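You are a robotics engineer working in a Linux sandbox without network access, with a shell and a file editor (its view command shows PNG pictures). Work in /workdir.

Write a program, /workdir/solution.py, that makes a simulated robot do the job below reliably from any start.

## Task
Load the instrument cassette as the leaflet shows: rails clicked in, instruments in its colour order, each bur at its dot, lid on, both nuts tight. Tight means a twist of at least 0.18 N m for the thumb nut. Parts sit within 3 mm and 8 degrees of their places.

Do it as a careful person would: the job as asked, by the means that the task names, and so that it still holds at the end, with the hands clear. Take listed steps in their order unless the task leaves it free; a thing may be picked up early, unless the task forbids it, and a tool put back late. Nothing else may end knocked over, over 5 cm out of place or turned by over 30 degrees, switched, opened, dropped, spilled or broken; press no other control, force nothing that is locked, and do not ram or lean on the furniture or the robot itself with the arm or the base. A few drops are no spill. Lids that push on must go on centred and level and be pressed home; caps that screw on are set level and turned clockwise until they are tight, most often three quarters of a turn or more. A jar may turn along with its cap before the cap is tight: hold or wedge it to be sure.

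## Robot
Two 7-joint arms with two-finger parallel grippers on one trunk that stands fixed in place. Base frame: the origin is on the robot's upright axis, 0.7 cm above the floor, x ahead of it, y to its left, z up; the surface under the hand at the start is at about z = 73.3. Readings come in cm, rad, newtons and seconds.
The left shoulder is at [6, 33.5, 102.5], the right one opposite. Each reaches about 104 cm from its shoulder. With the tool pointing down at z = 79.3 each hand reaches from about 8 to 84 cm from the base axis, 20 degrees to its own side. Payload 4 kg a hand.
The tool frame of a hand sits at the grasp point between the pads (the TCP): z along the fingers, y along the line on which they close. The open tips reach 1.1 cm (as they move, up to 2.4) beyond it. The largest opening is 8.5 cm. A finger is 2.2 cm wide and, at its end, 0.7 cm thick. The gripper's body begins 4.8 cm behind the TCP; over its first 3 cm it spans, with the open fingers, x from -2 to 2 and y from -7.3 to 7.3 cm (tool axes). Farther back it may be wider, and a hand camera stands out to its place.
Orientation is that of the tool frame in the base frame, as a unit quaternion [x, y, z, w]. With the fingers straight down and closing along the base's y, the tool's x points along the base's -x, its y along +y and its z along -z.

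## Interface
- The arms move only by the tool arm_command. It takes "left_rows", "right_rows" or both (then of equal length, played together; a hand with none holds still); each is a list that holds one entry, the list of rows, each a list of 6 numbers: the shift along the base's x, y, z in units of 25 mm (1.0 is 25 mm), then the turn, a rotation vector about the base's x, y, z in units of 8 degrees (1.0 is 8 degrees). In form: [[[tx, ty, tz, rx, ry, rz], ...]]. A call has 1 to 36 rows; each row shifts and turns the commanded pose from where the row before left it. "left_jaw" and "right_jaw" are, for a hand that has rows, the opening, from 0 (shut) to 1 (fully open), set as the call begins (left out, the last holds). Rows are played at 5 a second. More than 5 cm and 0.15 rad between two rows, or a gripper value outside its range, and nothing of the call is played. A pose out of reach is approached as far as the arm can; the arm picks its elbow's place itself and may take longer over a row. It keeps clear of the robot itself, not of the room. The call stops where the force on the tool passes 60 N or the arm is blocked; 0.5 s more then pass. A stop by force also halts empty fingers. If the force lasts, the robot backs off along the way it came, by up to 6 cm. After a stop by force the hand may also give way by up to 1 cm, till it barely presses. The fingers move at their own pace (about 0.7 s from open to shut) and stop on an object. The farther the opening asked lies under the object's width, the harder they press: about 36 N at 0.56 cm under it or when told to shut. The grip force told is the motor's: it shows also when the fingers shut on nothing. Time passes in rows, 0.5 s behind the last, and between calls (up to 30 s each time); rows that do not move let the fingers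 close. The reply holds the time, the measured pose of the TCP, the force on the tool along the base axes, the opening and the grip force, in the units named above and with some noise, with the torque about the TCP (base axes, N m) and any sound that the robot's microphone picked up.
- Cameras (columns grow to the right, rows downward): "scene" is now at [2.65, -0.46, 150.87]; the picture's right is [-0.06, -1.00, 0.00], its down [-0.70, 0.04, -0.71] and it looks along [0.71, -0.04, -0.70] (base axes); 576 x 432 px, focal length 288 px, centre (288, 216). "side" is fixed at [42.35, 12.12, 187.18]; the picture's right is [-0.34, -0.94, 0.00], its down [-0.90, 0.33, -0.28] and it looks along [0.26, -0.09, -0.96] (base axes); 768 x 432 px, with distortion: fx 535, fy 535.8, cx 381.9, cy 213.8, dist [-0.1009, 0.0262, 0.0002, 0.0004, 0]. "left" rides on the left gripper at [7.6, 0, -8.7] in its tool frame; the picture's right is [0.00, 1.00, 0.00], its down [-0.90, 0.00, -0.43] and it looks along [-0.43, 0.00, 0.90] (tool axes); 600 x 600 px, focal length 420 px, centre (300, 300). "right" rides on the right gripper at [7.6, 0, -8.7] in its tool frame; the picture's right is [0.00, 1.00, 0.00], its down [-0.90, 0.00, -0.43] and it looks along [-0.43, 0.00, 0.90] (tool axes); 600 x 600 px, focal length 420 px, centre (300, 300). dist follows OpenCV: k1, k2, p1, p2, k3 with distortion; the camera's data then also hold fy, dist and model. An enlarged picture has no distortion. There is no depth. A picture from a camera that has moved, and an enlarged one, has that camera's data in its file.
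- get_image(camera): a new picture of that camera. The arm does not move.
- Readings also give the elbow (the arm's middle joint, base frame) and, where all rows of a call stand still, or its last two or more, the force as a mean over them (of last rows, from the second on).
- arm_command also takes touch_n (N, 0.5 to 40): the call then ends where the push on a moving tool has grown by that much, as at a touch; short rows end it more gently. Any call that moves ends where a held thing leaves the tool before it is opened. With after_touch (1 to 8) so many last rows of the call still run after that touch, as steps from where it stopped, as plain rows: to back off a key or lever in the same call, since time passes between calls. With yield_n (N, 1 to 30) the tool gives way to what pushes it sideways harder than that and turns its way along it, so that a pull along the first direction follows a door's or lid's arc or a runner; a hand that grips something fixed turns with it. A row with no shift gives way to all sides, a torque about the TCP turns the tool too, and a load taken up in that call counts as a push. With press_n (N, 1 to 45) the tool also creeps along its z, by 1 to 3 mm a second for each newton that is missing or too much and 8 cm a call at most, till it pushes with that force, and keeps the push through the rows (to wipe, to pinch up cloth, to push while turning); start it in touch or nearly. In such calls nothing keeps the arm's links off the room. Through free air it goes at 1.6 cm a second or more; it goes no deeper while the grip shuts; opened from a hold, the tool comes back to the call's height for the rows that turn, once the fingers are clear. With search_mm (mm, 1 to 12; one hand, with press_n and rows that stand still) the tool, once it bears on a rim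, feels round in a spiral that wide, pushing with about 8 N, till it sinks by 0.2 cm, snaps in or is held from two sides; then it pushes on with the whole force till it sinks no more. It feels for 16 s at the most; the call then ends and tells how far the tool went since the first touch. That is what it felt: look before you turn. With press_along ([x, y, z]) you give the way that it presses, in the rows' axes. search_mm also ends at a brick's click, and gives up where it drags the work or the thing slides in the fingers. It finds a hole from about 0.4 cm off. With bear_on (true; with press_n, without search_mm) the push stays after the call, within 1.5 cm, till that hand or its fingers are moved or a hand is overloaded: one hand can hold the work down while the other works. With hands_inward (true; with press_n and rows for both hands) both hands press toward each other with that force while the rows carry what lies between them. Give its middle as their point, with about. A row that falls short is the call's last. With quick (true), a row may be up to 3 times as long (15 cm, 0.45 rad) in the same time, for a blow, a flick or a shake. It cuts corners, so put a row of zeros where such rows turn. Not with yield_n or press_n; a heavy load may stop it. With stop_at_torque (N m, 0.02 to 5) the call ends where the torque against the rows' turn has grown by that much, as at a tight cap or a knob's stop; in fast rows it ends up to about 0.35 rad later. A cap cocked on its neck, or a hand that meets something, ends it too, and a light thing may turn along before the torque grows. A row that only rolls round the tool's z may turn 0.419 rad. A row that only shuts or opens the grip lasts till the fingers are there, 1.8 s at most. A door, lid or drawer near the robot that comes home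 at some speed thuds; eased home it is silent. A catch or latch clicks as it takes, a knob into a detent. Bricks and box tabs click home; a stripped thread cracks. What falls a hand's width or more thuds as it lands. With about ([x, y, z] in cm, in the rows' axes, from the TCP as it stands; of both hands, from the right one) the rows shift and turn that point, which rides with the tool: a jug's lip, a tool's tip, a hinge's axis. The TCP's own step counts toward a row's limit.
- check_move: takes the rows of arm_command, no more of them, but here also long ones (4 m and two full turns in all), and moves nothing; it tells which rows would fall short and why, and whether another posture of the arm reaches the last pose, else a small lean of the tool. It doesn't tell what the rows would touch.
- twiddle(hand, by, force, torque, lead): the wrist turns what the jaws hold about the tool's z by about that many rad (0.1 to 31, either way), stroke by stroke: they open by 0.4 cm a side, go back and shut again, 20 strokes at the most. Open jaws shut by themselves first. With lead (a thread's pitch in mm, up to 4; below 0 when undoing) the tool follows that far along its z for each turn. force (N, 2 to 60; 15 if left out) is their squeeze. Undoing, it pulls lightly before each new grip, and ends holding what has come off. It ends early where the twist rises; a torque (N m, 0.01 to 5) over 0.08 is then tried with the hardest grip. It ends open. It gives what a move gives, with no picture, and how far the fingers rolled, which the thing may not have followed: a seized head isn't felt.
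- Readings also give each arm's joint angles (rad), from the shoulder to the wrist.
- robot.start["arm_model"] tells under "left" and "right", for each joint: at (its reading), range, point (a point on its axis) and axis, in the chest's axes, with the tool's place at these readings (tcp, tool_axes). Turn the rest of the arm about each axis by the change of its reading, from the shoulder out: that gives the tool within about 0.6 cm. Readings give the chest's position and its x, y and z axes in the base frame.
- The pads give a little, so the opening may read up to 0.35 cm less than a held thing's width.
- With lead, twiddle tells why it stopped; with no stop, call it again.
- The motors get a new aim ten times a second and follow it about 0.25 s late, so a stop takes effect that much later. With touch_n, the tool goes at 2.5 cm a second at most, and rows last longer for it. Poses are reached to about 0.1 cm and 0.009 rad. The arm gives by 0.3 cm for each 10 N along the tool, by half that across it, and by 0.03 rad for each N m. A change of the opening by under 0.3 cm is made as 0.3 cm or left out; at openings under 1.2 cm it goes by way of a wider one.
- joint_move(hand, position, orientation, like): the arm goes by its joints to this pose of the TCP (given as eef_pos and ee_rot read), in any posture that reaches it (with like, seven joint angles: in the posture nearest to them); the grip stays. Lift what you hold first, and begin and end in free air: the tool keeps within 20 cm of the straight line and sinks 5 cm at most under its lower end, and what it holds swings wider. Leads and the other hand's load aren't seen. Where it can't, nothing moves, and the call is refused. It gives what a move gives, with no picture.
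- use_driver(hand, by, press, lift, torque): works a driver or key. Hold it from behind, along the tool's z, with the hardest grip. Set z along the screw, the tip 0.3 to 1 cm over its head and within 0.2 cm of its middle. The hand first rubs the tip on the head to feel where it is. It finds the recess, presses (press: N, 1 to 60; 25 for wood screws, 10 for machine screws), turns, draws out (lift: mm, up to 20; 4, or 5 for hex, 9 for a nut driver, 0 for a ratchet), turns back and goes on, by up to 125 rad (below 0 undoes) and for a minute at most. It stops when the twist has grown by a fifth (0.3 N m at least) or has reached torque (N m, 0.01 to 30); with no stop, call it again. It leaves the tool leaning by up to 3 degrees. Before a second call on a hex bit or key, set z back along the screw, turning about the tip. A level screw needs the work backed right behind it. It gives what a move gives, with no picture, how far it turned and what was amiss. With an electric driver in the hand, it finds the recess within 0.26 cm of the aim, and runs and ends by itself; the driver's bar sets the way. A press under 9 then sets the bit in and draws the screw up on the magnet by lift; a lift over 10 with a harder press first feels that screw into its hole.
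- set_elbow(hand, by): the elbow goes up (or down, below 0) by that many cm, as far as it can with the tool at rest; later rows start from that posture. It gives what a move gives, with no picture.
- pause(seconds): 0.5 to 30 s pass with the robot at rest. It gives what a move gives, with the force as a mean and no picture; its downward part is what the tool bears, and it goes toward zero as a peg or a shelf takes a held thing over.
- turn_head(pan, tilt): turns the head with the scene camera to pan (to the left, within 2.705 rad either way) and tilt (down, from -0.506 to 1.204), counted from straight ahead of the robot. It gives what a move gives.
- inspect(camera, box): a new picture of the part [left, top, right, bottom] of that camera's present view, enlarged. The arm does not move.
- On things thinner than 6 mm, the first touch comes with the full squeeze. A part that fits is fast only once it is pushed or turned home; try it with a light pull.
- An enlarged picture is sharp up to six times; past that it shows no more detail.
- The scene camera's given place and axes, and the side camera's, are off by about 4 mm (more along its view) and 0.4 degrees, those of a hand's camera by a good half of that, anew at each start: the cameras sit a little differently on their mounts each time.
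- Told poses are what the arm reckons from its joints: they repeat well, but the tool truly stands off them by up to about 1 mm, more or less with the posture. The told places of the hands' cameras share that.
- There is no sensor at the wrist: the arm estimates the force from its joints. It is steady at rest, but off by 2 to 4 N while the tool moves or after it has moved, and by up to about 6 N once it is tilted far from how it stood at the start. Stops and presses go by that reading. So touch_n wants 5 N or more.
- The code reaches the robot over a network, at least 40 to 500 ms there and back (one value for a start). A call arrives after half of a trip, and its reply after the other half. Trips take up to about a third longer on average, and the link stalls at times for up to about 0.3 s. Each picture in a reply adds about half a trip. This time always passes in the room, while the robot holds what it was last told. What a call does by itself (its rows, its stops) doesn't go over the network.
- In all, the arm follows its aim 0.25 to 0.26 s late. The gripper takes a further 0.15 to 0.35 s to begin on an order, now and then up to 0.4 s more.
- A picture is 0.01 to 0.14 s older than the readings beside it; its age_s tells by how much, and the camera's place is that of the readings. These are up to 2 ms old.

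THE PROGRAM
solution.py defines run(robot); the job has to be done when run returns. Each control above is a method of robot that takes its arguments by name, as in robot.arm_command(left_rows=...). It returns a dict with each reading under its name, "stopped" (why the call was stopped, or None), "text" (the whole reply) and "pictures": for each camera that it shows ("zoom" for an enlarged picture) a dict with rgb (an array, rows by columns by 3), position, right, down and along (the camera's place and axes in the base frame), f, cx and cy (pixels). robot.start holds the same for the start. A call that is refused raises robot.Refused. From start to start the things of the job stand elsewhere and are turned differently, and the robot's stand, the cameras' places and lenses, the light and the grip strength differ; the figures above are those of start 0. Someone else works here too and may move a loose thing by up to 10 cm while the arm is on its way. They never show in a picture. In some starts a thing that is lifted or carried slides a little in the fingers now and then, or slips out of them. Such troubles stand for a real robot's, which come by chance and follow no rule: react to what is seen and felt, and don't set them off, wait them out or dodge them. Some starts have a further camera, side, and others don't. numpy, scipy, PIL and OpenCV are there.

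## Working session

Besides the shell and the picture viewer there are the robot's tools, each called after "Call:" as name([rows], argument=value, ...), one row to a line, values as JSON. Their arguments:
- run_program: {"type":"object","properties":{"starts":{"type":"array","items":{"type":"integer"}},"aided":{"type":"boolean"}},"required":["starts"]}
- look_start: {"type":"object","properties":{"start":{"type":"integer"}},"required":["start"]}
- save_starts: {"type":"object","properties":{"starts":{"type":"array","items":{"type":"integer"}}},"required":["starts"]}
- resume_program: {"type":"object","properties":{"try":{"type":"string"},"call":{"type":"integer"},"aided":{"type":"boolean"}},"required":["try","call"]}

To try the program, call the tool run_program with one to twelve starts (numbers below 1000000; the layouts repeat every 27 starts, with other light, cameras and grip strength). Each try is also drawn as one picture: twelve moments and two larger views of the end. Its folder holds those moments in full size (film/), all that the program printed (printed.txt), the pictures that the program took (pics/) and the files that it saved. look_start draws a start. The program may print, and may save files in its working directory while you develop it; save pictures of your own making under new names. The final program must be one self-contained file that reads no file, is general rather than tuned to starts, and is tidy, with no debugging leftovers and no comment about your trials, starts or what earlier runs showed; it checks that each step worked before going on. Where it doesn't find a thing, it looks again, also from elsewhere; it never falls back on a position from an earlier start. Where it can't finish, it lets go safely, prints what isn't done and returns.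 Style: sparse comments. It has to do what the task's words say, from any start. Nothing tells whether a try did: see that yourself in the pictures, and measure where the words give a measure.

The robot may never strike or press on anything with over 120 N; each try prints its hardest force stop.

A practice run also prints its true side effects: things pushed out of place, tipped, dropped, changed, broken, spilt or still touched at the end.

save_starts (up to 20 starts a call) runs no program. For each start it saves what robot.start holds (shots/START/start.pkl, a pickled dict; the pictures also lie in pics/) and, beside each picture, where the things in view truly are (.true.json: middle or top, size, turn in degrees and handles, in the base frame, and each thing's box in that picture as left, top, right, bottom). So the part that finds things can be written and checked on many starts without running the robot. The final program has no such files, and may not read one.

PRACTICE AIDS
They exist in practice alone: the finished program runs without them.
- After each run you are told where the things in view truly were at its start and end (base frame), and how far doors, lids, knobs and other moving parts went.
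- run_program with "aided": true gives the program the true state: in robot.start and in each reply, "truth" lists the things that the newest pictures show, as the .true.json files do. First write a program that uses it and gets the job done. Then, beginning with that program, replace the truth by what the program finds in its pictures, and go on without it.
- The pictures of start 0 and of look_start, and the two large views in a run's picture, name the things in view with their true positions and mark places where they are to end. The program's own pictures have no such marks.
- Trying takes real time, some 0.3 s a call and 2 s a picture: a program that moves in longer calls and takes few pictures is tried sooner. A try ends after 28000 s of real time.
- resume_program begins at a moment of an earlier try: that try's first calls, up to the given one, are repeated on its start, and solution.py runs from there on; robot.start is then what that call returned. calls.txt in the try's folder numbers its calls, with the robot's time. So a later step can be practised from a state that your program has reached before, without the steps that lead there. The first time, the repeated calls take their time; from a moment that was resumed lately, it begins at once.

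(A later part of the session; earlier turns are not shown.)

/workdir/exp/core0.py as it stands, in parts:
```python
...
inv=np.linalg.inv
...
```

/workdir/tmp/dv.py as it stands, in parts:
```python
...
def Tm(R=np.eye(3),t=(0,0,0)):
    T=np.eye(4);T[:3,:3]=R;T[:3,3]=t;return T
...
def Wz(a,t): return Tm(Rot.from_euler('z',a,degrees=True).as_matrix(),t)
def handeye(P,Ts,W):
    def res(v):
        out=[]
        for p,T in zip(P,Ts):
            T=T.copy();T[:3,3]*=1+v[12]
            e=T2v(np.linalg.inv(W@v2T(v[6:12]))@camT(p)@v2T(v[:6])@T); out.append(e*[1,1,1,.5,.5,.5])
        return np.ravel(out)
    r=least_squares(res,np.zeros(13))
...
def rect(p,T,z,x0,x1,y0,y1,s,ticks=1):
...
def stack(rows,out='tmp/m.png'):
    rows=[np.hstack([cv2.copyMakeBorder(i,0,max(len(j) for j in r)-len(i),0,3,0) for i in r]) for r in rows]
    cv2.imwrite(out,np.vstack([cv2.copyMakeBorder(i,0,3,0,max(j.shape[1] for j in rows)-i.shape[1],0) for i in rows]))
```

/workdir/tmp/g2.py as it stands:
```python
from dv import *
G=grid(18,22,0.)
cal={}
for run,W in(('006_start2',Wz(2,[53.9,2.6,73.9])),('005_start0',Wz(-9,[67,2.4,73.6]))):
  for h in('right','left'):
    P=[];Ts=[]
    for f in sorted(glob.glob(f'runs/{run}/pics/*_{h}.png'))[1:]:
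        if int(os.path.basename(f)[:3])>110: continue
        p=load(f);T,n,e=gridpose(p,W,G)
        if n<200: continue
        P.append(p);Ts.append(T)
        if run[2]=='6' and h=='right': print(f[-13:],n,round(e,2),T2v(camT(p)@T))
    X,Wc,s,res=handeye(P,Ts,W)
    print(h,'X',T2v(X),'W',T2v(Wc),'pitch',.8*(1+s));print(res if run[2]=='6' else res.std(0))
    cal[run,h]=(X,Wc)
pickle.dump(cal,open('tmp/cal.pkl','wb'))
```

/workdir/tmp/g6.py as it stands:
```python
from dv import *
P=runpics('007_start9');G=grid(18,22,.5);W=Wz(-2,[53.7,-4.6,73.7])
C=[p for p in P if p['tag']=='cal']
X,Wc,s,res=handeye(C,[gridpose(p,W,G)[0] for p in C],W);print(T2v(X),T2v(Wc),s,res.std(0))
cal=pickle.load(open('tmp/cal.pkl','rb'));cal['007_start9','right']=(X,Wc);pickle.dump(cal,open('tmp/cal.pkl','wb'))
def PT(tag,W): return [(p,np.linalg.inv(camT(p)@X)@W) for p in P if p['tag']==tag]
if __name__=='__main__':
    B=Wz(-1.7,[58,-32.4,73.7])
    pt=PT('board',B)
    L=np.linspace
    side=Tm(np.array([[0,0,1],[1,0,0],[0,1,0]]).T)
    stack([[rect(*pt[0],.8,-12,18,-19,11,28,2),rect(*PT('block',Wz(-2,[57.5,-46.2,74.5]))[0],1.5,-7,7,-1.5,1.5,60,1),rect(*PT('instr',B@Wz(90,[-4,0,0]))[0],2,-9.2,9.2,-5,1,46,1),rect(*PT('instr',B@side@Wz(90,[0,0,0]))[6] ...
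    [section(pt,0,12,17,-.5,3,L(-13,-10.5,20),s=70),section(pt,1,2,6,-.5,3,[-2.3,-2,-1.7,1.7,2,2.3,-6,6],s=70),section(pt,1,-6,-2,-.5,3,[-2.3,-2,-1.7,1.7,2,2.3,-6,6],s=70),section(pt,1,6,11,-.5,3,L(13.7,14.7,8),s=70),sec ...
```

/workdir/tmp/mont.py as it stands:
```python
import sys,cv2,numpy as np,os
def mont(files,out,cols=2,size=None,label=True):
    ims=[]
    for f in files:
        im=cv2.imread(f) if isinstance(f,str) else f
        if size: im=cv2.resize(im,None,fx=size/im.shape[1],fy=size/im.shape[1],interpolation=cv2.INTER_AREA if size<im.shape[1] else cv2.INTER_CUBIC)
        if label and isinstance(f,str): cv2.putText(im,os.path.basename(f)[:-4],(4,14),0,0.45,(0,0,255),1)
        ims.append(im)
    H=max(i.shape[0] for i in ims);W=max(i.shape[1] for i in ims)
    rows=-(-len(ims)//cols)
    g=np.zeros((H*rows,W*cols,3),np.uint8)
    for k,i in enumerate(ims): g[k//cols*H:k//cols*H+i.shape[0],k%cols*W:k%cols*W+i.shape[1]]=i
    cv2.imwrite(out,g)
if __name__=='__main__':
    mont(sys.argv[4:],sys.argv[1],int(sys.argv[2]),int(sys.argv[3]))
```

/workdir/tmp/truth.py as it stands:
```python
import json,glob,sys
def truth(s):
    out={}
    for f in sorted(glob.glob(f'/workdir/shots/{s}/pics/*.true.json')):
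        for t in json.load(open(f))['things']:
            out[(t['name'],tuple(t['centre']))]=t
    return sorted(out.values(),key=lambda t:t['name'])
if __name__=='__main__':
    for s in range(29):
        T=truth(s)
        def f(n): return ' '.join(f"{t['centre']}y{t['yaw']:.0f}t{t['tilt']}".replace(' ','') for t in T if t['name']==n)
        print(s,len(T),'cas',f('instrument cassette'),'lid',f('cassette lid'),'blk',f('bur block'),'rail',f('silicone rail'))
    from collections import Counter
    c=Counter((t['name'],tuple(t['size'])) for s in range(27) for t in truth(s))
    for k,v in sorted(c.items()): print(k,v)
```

View /workdir/tmp/m.png

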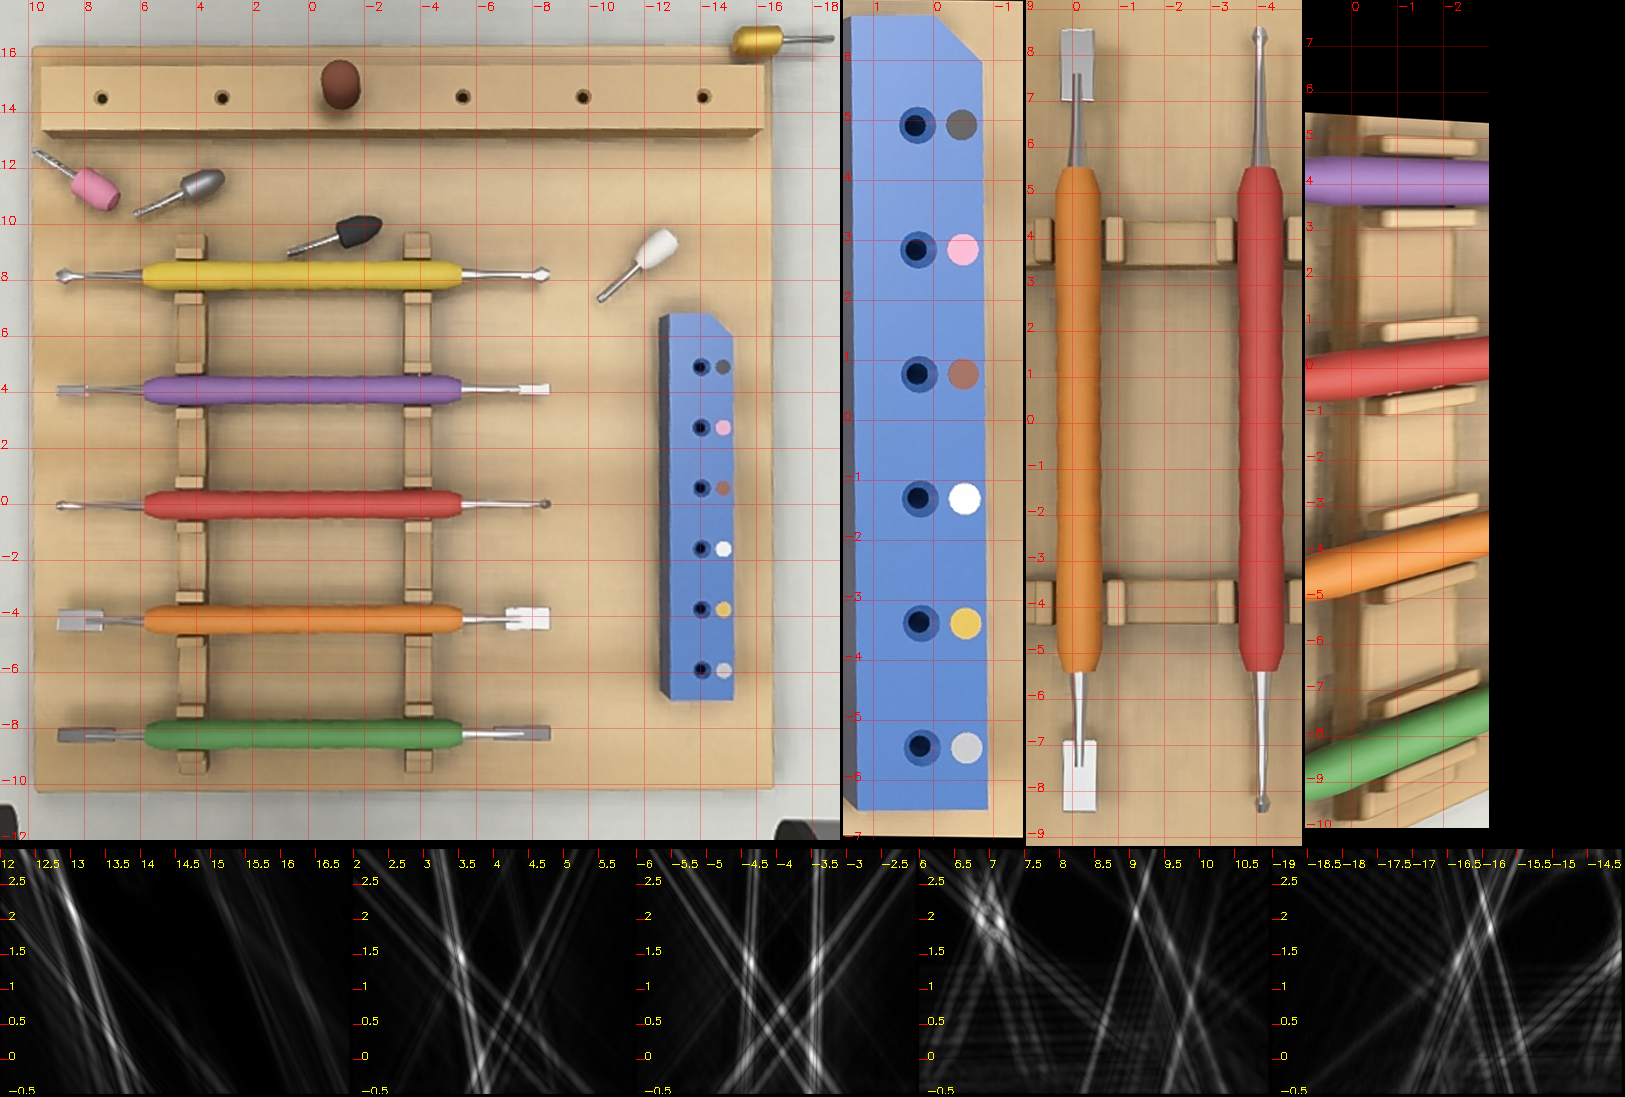

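```bash
cd /workdir; sed -i 's/        return np.ravel(out)$/        return np.r_[np.ravel(out),v[12]*1000]/' tmp/dv.py; cat > tmp/g7.py <<'E'
from g6 import *
from truth import truth
T={t['name']:t for t in truth(9)}
row=[]
for n in T:
    if n.endswith(' bur'):
        t=T[n]
        if t['tilt']>10:
            W=Wz(t['yaw']-90,t['centre']); row.append(rect(*PT(n,W)[0],0,-2.1,2.1,-.9,.9,130,.5))
        else:
            p,Tc=PT(n,np.eye(4))[1];C=np.linalg.inv(Tc)[:3,3];az=np.degrees(np.arctan2(*(t['centre']-C)[1::-1]))
            row.append(rect(*PT(n,Wz(az,t['centre'])@Tm(np.array([[0,0,1],[0,1,0],[-1,0,0]]).T))[1],0,-2.1,2.3,-.9,.9,130,.5))
row2=[rect(*PT('block',Wz(-2.4+90,[57.5,-46.2,74.5]))[0],1.5,-1.5,1.5,-7,7,110,.5)]
row3=[cv2.resize(p['rgb'][:,:,::-1],(300,300)) for p in P if p['tag']=='finger']
row3+=[cv2.resize(p['rgb'][:,:,::-1],(300,300)) for p in P if p['tag']=='block'][1:]
stack([row,row2,row3])
E
python3 tmp/g7.py
```

```text
Traceback (most recent call last):
  File "/workdir/tmp/g7.py", line 1, in <module>
    from g6 import *
  File "/workdir/tmp/g6.py", line 4, in <module>
    X,Wc,s,res=handeye(C,[gridpose(p,W,G)[0] for p in C],W);print(T2v(X),T2v(Wc),s,res.std(0))
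               ~~~~~~~^^^^^^^^^^^^^^^^^^^^^^^^^^^^^^^^^^^^^
  File "/workdir/tmp/dv.py", line 61, in handeye
    return v2T(r.x[:6]),W@v2T(r.x[6:12]),r.x[12],r.fun.reshape(-1,6)
                                                 ~~~~~~~~~~~~~^^^^^^
ValueError: cannot reshape array of size 25 into shape (6)
```

View /workdir/tmp/m.png

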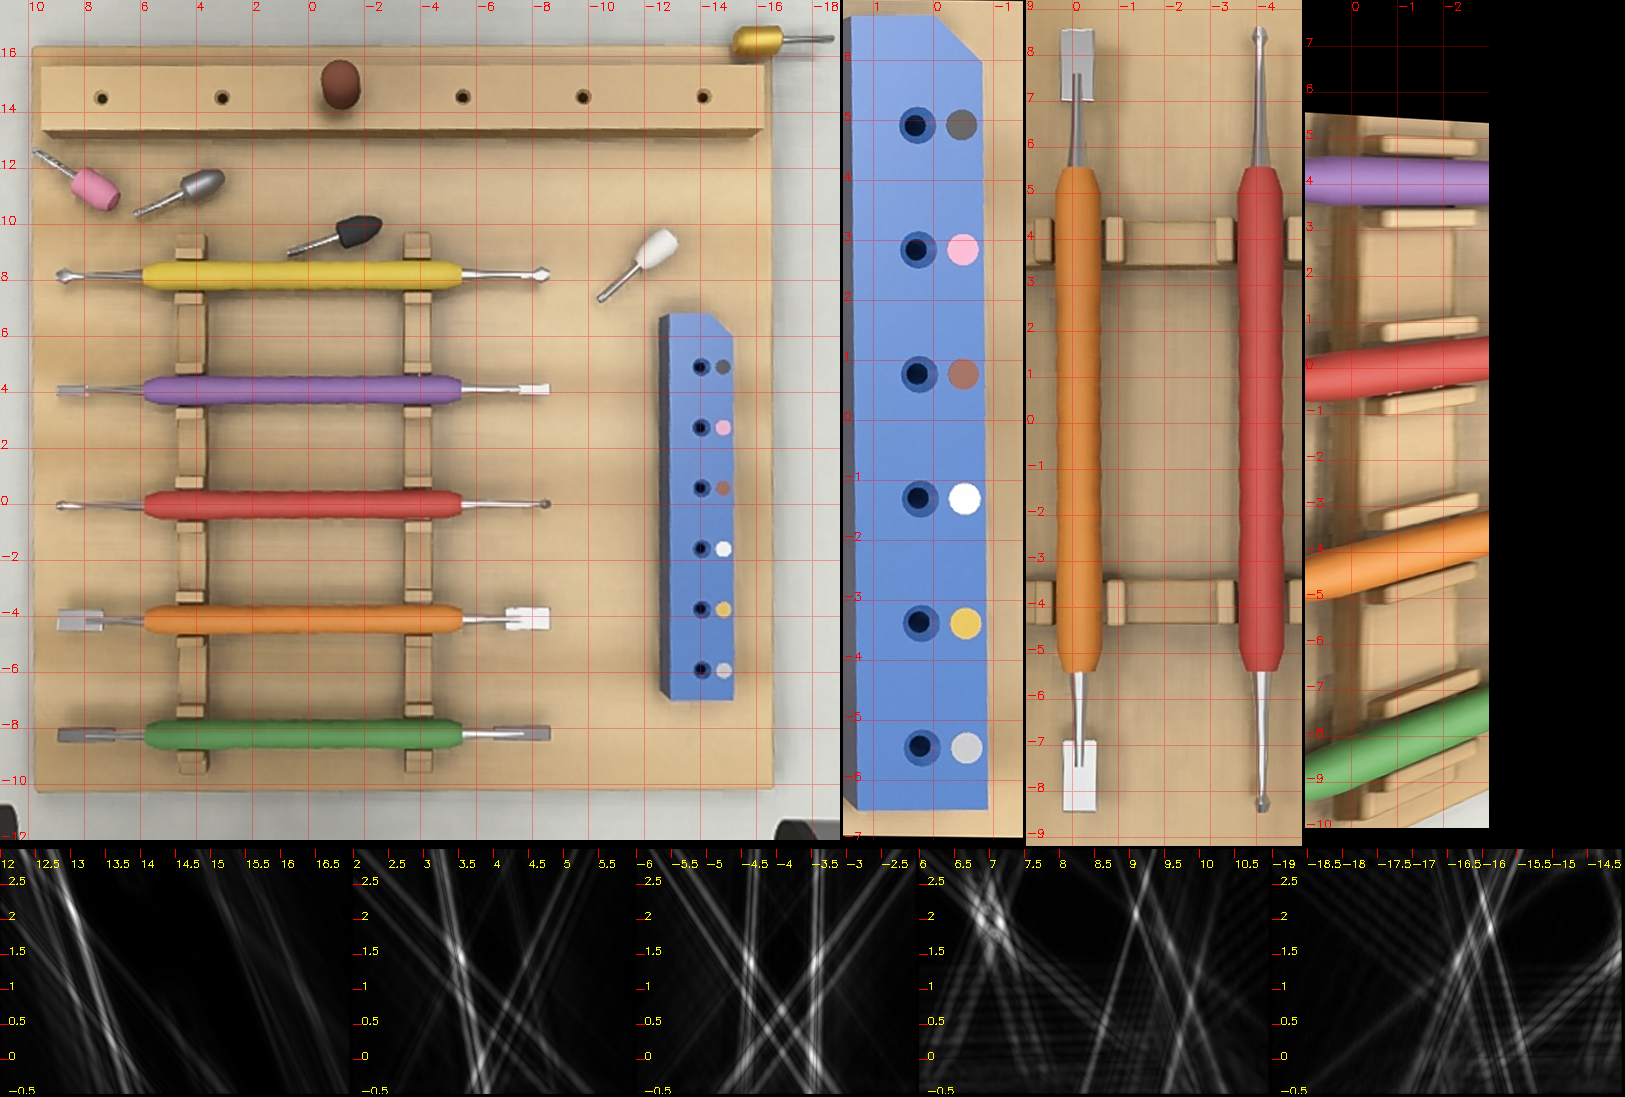

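```bash
cd /workdir; sed -i 's/r.fun.reshape(-1,6)/r.fun[:-1].reshape(-1,6)/' tmp/dv.py; rm tmp/m.png; python3 tmp/g2.py | grep pitch; python3 tmp/g7.py
```

```text
right X [ 0.131  0.022 -0.135 -0.002 -0.141 -0.111] W [53.849  2.659 74.131  0.062 -0.07   2.647] pitch 0.8000001761389861
left X [-0.12   0.123 -0.07   0.078  0.064  0.005] W [53.875  2.615 74.123  0.065 -0.091  2.573] pitch 0.8000002198919516
right X [ 0.107  0.077  0.09  -0.186 -0.017 -0.138] W [66.957  2.273 73.768 -0.179 -0.056 -8.763] pitch 0.800000599154908
left X [-0.115 -0.08   0.079 -0.042 -0.367 -0.185] W [66.944  2.39  73.871  0.017  0.012 -8.847] pitch 0.8000003504941244
[-0.235 -0.084 -0.221  0.156  0.006 -0.014] [53.72  -4.524 73.774  0.175 -0.061 -2.46 ] -1.5131674714409225e-08 [0.007 0.01  0.04  0.013 0.012 0.009]
```

View /workdir/tmp/m.png

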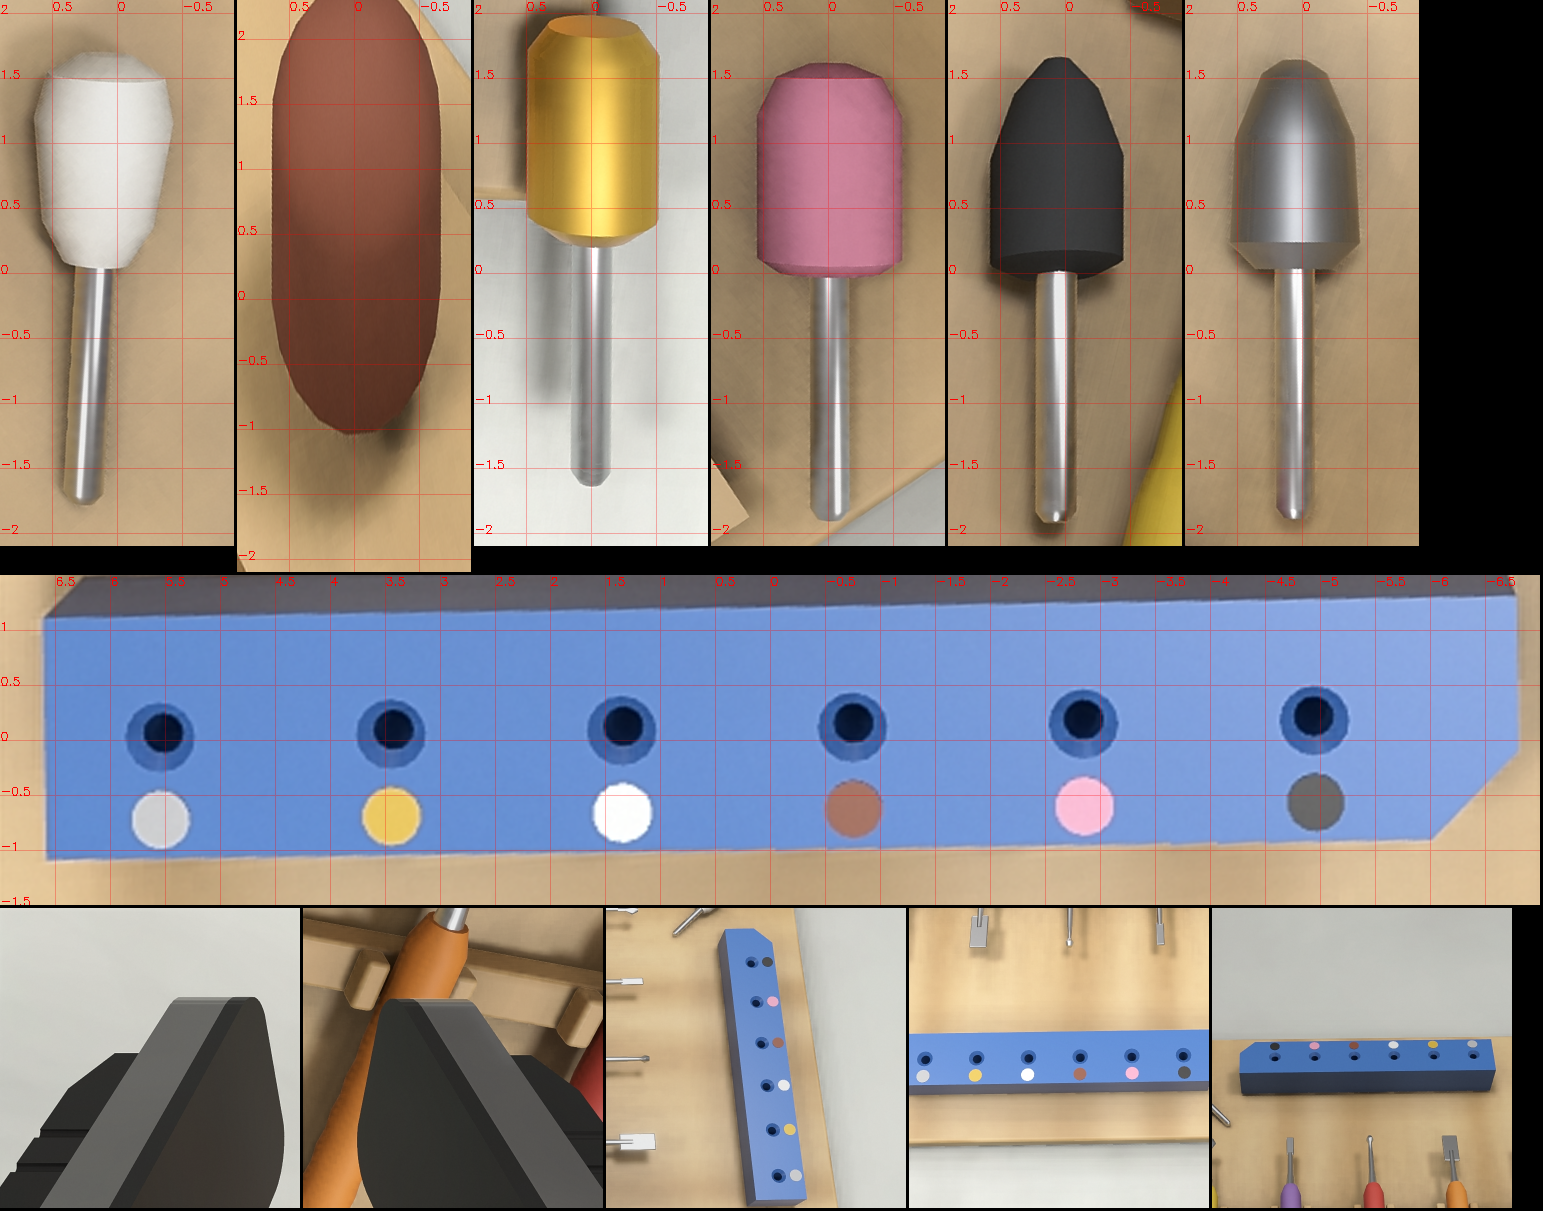

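```bash
cd /workdir && ls && cat exp/core0.py && ls runs
```

```text
exp
pics
runs
shots
solution.py
src
start0
tmp
import numpy as np, cv2, pickle, time
from scipy.spatial.transform import Rotation as Rot
def pose(R=np.eye(3), t=(0, 0, 0)):
    T = np.eye(4); T[:3, :3], T[:3, 3] = R, t
    return T
def shift(x, y, z): return pose(t=(x, y, z))
def turn(axis, deg): return pose(Rot.from_euler(axis, deg, degrees=True).as_matrix())
inv=np.linalg.inv
DOWN = turn('x', 180)
SIDE = {'left': 1, 'right': -1}
SIGNS = {'left': np.array([-1, 1, 1, 1, 1, 1, 1]), 'right': np.array([1, 1, -1, 1, -1, 1, -1])}
UPPER, FORE, HAND = 42.08, 31.43, 30.95
def shoulder(hand): return np.array([6, 33 * SIDE[hand], 102.47])
def forward(hand, q):
    a = Rot.from_euler('ZY', q[:, :2]); b = a * Rot.from_euler('ZY', q[:, 2:4])
    c = b * Rot.from_euler('ZYZ', q[:, 4:] + [0, 0, np.pi])
    T = np.tile(np.eye(4), (len(q), 1, 1))
    T[:, :3, :3] = c.as_matrix()
    T[:, :3, 3] = shoulder(hand) + a.apply([0, 0, UPPER]) + b.apply([0, 0, FORE]) + c.apply([0, 0, HAND])
    return T
def postures(hand, T, span=1.0):
    v = T[:3, 3] - HAND * T[:3, 2] - shoulder(hand)
    u = v / np.linalg.norm(v); d = np.clip(np.linalg.norm(v), 25, 73.49)
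    bend = np.arccos((d * d - UPPER ** 2 - FORE ** 2) / (2 * UPPER * FORE))
    rise = np.arccos((d * d + UPPER ** 2 - FORE ** 2) / (2 * d * UPPER))
    up = np.array([0, 0, 1]) - u[2] * u; up /= np.linalg.norm(up)
    swivel, s2, s6 = (a.ravel() for a in np.meshgrid(np.arange(-span, span + .01, .1), (1, -1), (1, -1)))
    e = u * np.cos(rise) + np.sin(rise) * (np.outer(np.cos(swivel), up) + np.outer(np.sin(swivel), np.cross(u, up)))
    q = np.zeros((len(e), 7))
    q[:, 0], q[:, 1], q[:, 3] = np.arctan2(s2 * e[:, 1], s2 * e[:, 0]), s2 * np.arccos(e[:, 2]), bend
    a = Rot.from_euler('ZY', q[:, :2]); f = a.inv().apply(u * d - UPPER * e)
    q[:, 2] = np.arctan2(f[:, 1], f[:, 0])
    W = (a * Rot.from_euler('ZY', q[:, 2:4])).inv().as_matrix() @ (T[:3, :3] * [-1, -1, 1])
    q[:, 4] = np.arctan2(s6 * W[:, 1, 2], s6 * W[:, 0, 2])
    q[:, 5] = s6 * np.arccos(np.clip(W[:, 2, 2], -1, 1))
    q[:, 6] = np.arctan2(s6 * W[:, 2, 1], -s6 * W[:, 2, 0])
    over = np.maximum(0, abs(q) - [2.5, 1.9, 2.5, 2.3, 2.5, 1.8, 2.6])
    return q, swivel ** 2 + .2 * q[:, 2] ** 2 + .15 * q[:, 4] ** 2 + 30 * (over ** 2).sum(1)
MOUNT=pose(np.array([[0,-.9026,-.4304],[1,0,0],[0,-.4304,.9026]]),[7.6,0,-8.7])
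class B:
    def __init__(s,robot):
        s.robot=robot; s.r=dict(robot.start); s.n=0; s.log=[]; s.T={}; s.out=open('out.txt','w')
        for t in robot.start.get('truth',[]): s.T.setdefault(t['name'],[]).append(t)
        s.aim={h:s.tool(h) for h in SIDE}
    def say(s,*a): print(*a,file=s.out,flush=True)
    def call(s,name,tag='',**k):
        t=time.time(); r=getattr(s.robot,name)(**k); s.n+=1; s.r.update(r)
        s.log.append((s.n,name,k,tag,{a:b for a,b in s.r.items() if a!='pictures'},time.time()-t))
        pickle.dump(s.log,open('log.pkl','wb'))
        return r
    def tool(s,h): return pose(Rot.from_quat(s.r[h+'_ee_rot']).as_matrix(),s.r[h+'_eef_pos'])
    def path(s,h,T):
        q,_=postures(h,s.aim[h],2.); now=np.array(s.r[h+'_joint angles'])*SIGNS[h]
        q0=q[np.argmin(((q-now)**2).sum(1))]
        q,c=postures(h,T); q1=q[np.argmin(c+.03*((q-q0)**2).sum(1))]; s.q1=q1
        P=forward(h,np.linspace(q0,q1,200)); P[0]=s.aim[h];P[-1]=T
        return P
    def rows(s,P,step=4.5):
        R=Rot.from_matrix(P[:,:3,:3])
        d=np.r_[0,np.cumsum(np.maximum(np.linalg.norm(np.diff(P[:,:3,3],axis=0),axis=1)/step,(R[1:]*R[:-1].inv()).magnitude()/.135)+1e-9)]
        from scipy.spatial.transform import Slerp
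        u=np.linspace(0,d[-1],int(d[-1])+2); R=Slerp(d,R)(u); X=np.stack([np.interp(u,d,P[:,i,3]) for i in range(3)],1)
        return np.c_[np.diff(X,axis=0)/2.5,(R[1:]*R[:-1].inv()).as_rotvec(degrees=True)/8].tolist()
    def go(s,goals,straight=False,step=4.5,still=0,**k):
        rows={h:s.rows(np.array([s.aim[h],T]) if straight else s.path(h,T),step) for h,T in goals.items()}
        n=max(map(len,rows.values()))+still; t0=s.r['time'];t=time.time()
        for i in range(0,n,36):
            r=s.call('arm_command',**{h+'_rows':[(v+[[0]*6]*(n-len(v)))[i:i+36]] for h,v in rows.items()},**k)
            ex=[l for l in r['text'].split('\n') if not l.startswith(('left_','right_','time','chest','head pan','left joints','right joints'))]
            if ex: break
        for h,T in goals.items():
            M=s.tool(h); s.aim[h]=M if r['stopped'] or any('reach' in e or 'touch' in e for e in ex) else T
            s.say(s.n,h,n,np.round(M[:3,3],2),'err',np.round(M[:3,3]-T[:3,3],2),np.round(Rot.from_matrix(M[:3,:3]@T[:3,:3].T).as_rotvec(degrees=True),2),'F',r[h+'_contact_force'],'w',r[h+'_gripper_width'],round(r['time']-t0,1),round(time.time()-t,1),r['stopped'],ex)
        if not straight: s.say('   q',np.round(s.q1,2),np.round(r[h+'_joint angles']*SIGNS[h]-s.q1,2))
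    def zoom(s,h,X,k,tag=''):
        if h in SIDE: C=s.tool(h)@MOUNT;f=420.1;W=H=600
        else:
            p=s.robot.start['pictures']['scene'];W,H=576,432;f=p['f'];C=pose(np.c_[p['right'],p['down'],p['along']],p['position'])
        x=inv(C)@[*X,1];u,v=f*x[:2]/x[2]+[W/2,H/2];a,b=W/2/k,H/2/k
        u=np.clip(u,a,W-a); v=np.clip(v,b,H-b)
        return s.call('inspect',tag,camera=h,box=[float(x) for x in(u-a,v-b,u+a,v+b)])['pictures']['zoom']
    def vpose(s,h,X,dist,az=None,lean=0,twist=0):
        """camera looks at X along a ray leaning by lean toward azimuth az (rel. radial)"""
        X=np.array(X,float);v=X-shoulder(h);a0=np.degrees(np.arctan2(v[1],v[0]));az=az or 0
        for extra in range(0,60,3):
            C=shift(*X)@turn('z',a0)@turn('y',-extra)@turn('z',az)@turn('y',-lean)@turn('z',twist-az)@DOWN@shift(0,0,-dist)@turn('z',90)@turn('x',-12)
            T=C@inv(MOUNT)
            if np.linalg.norm(T[:3,3]-HAND*T[:3,2]-shoulder(h))<71 and postures(h,T)[1].min()<1.5: return T
        return T
003_start0
004_start1
004_start100
004_start2
004_start27
004_start3
004_start5000
004_start7
004_start77777
005_start0
006_start2
007_start9
```

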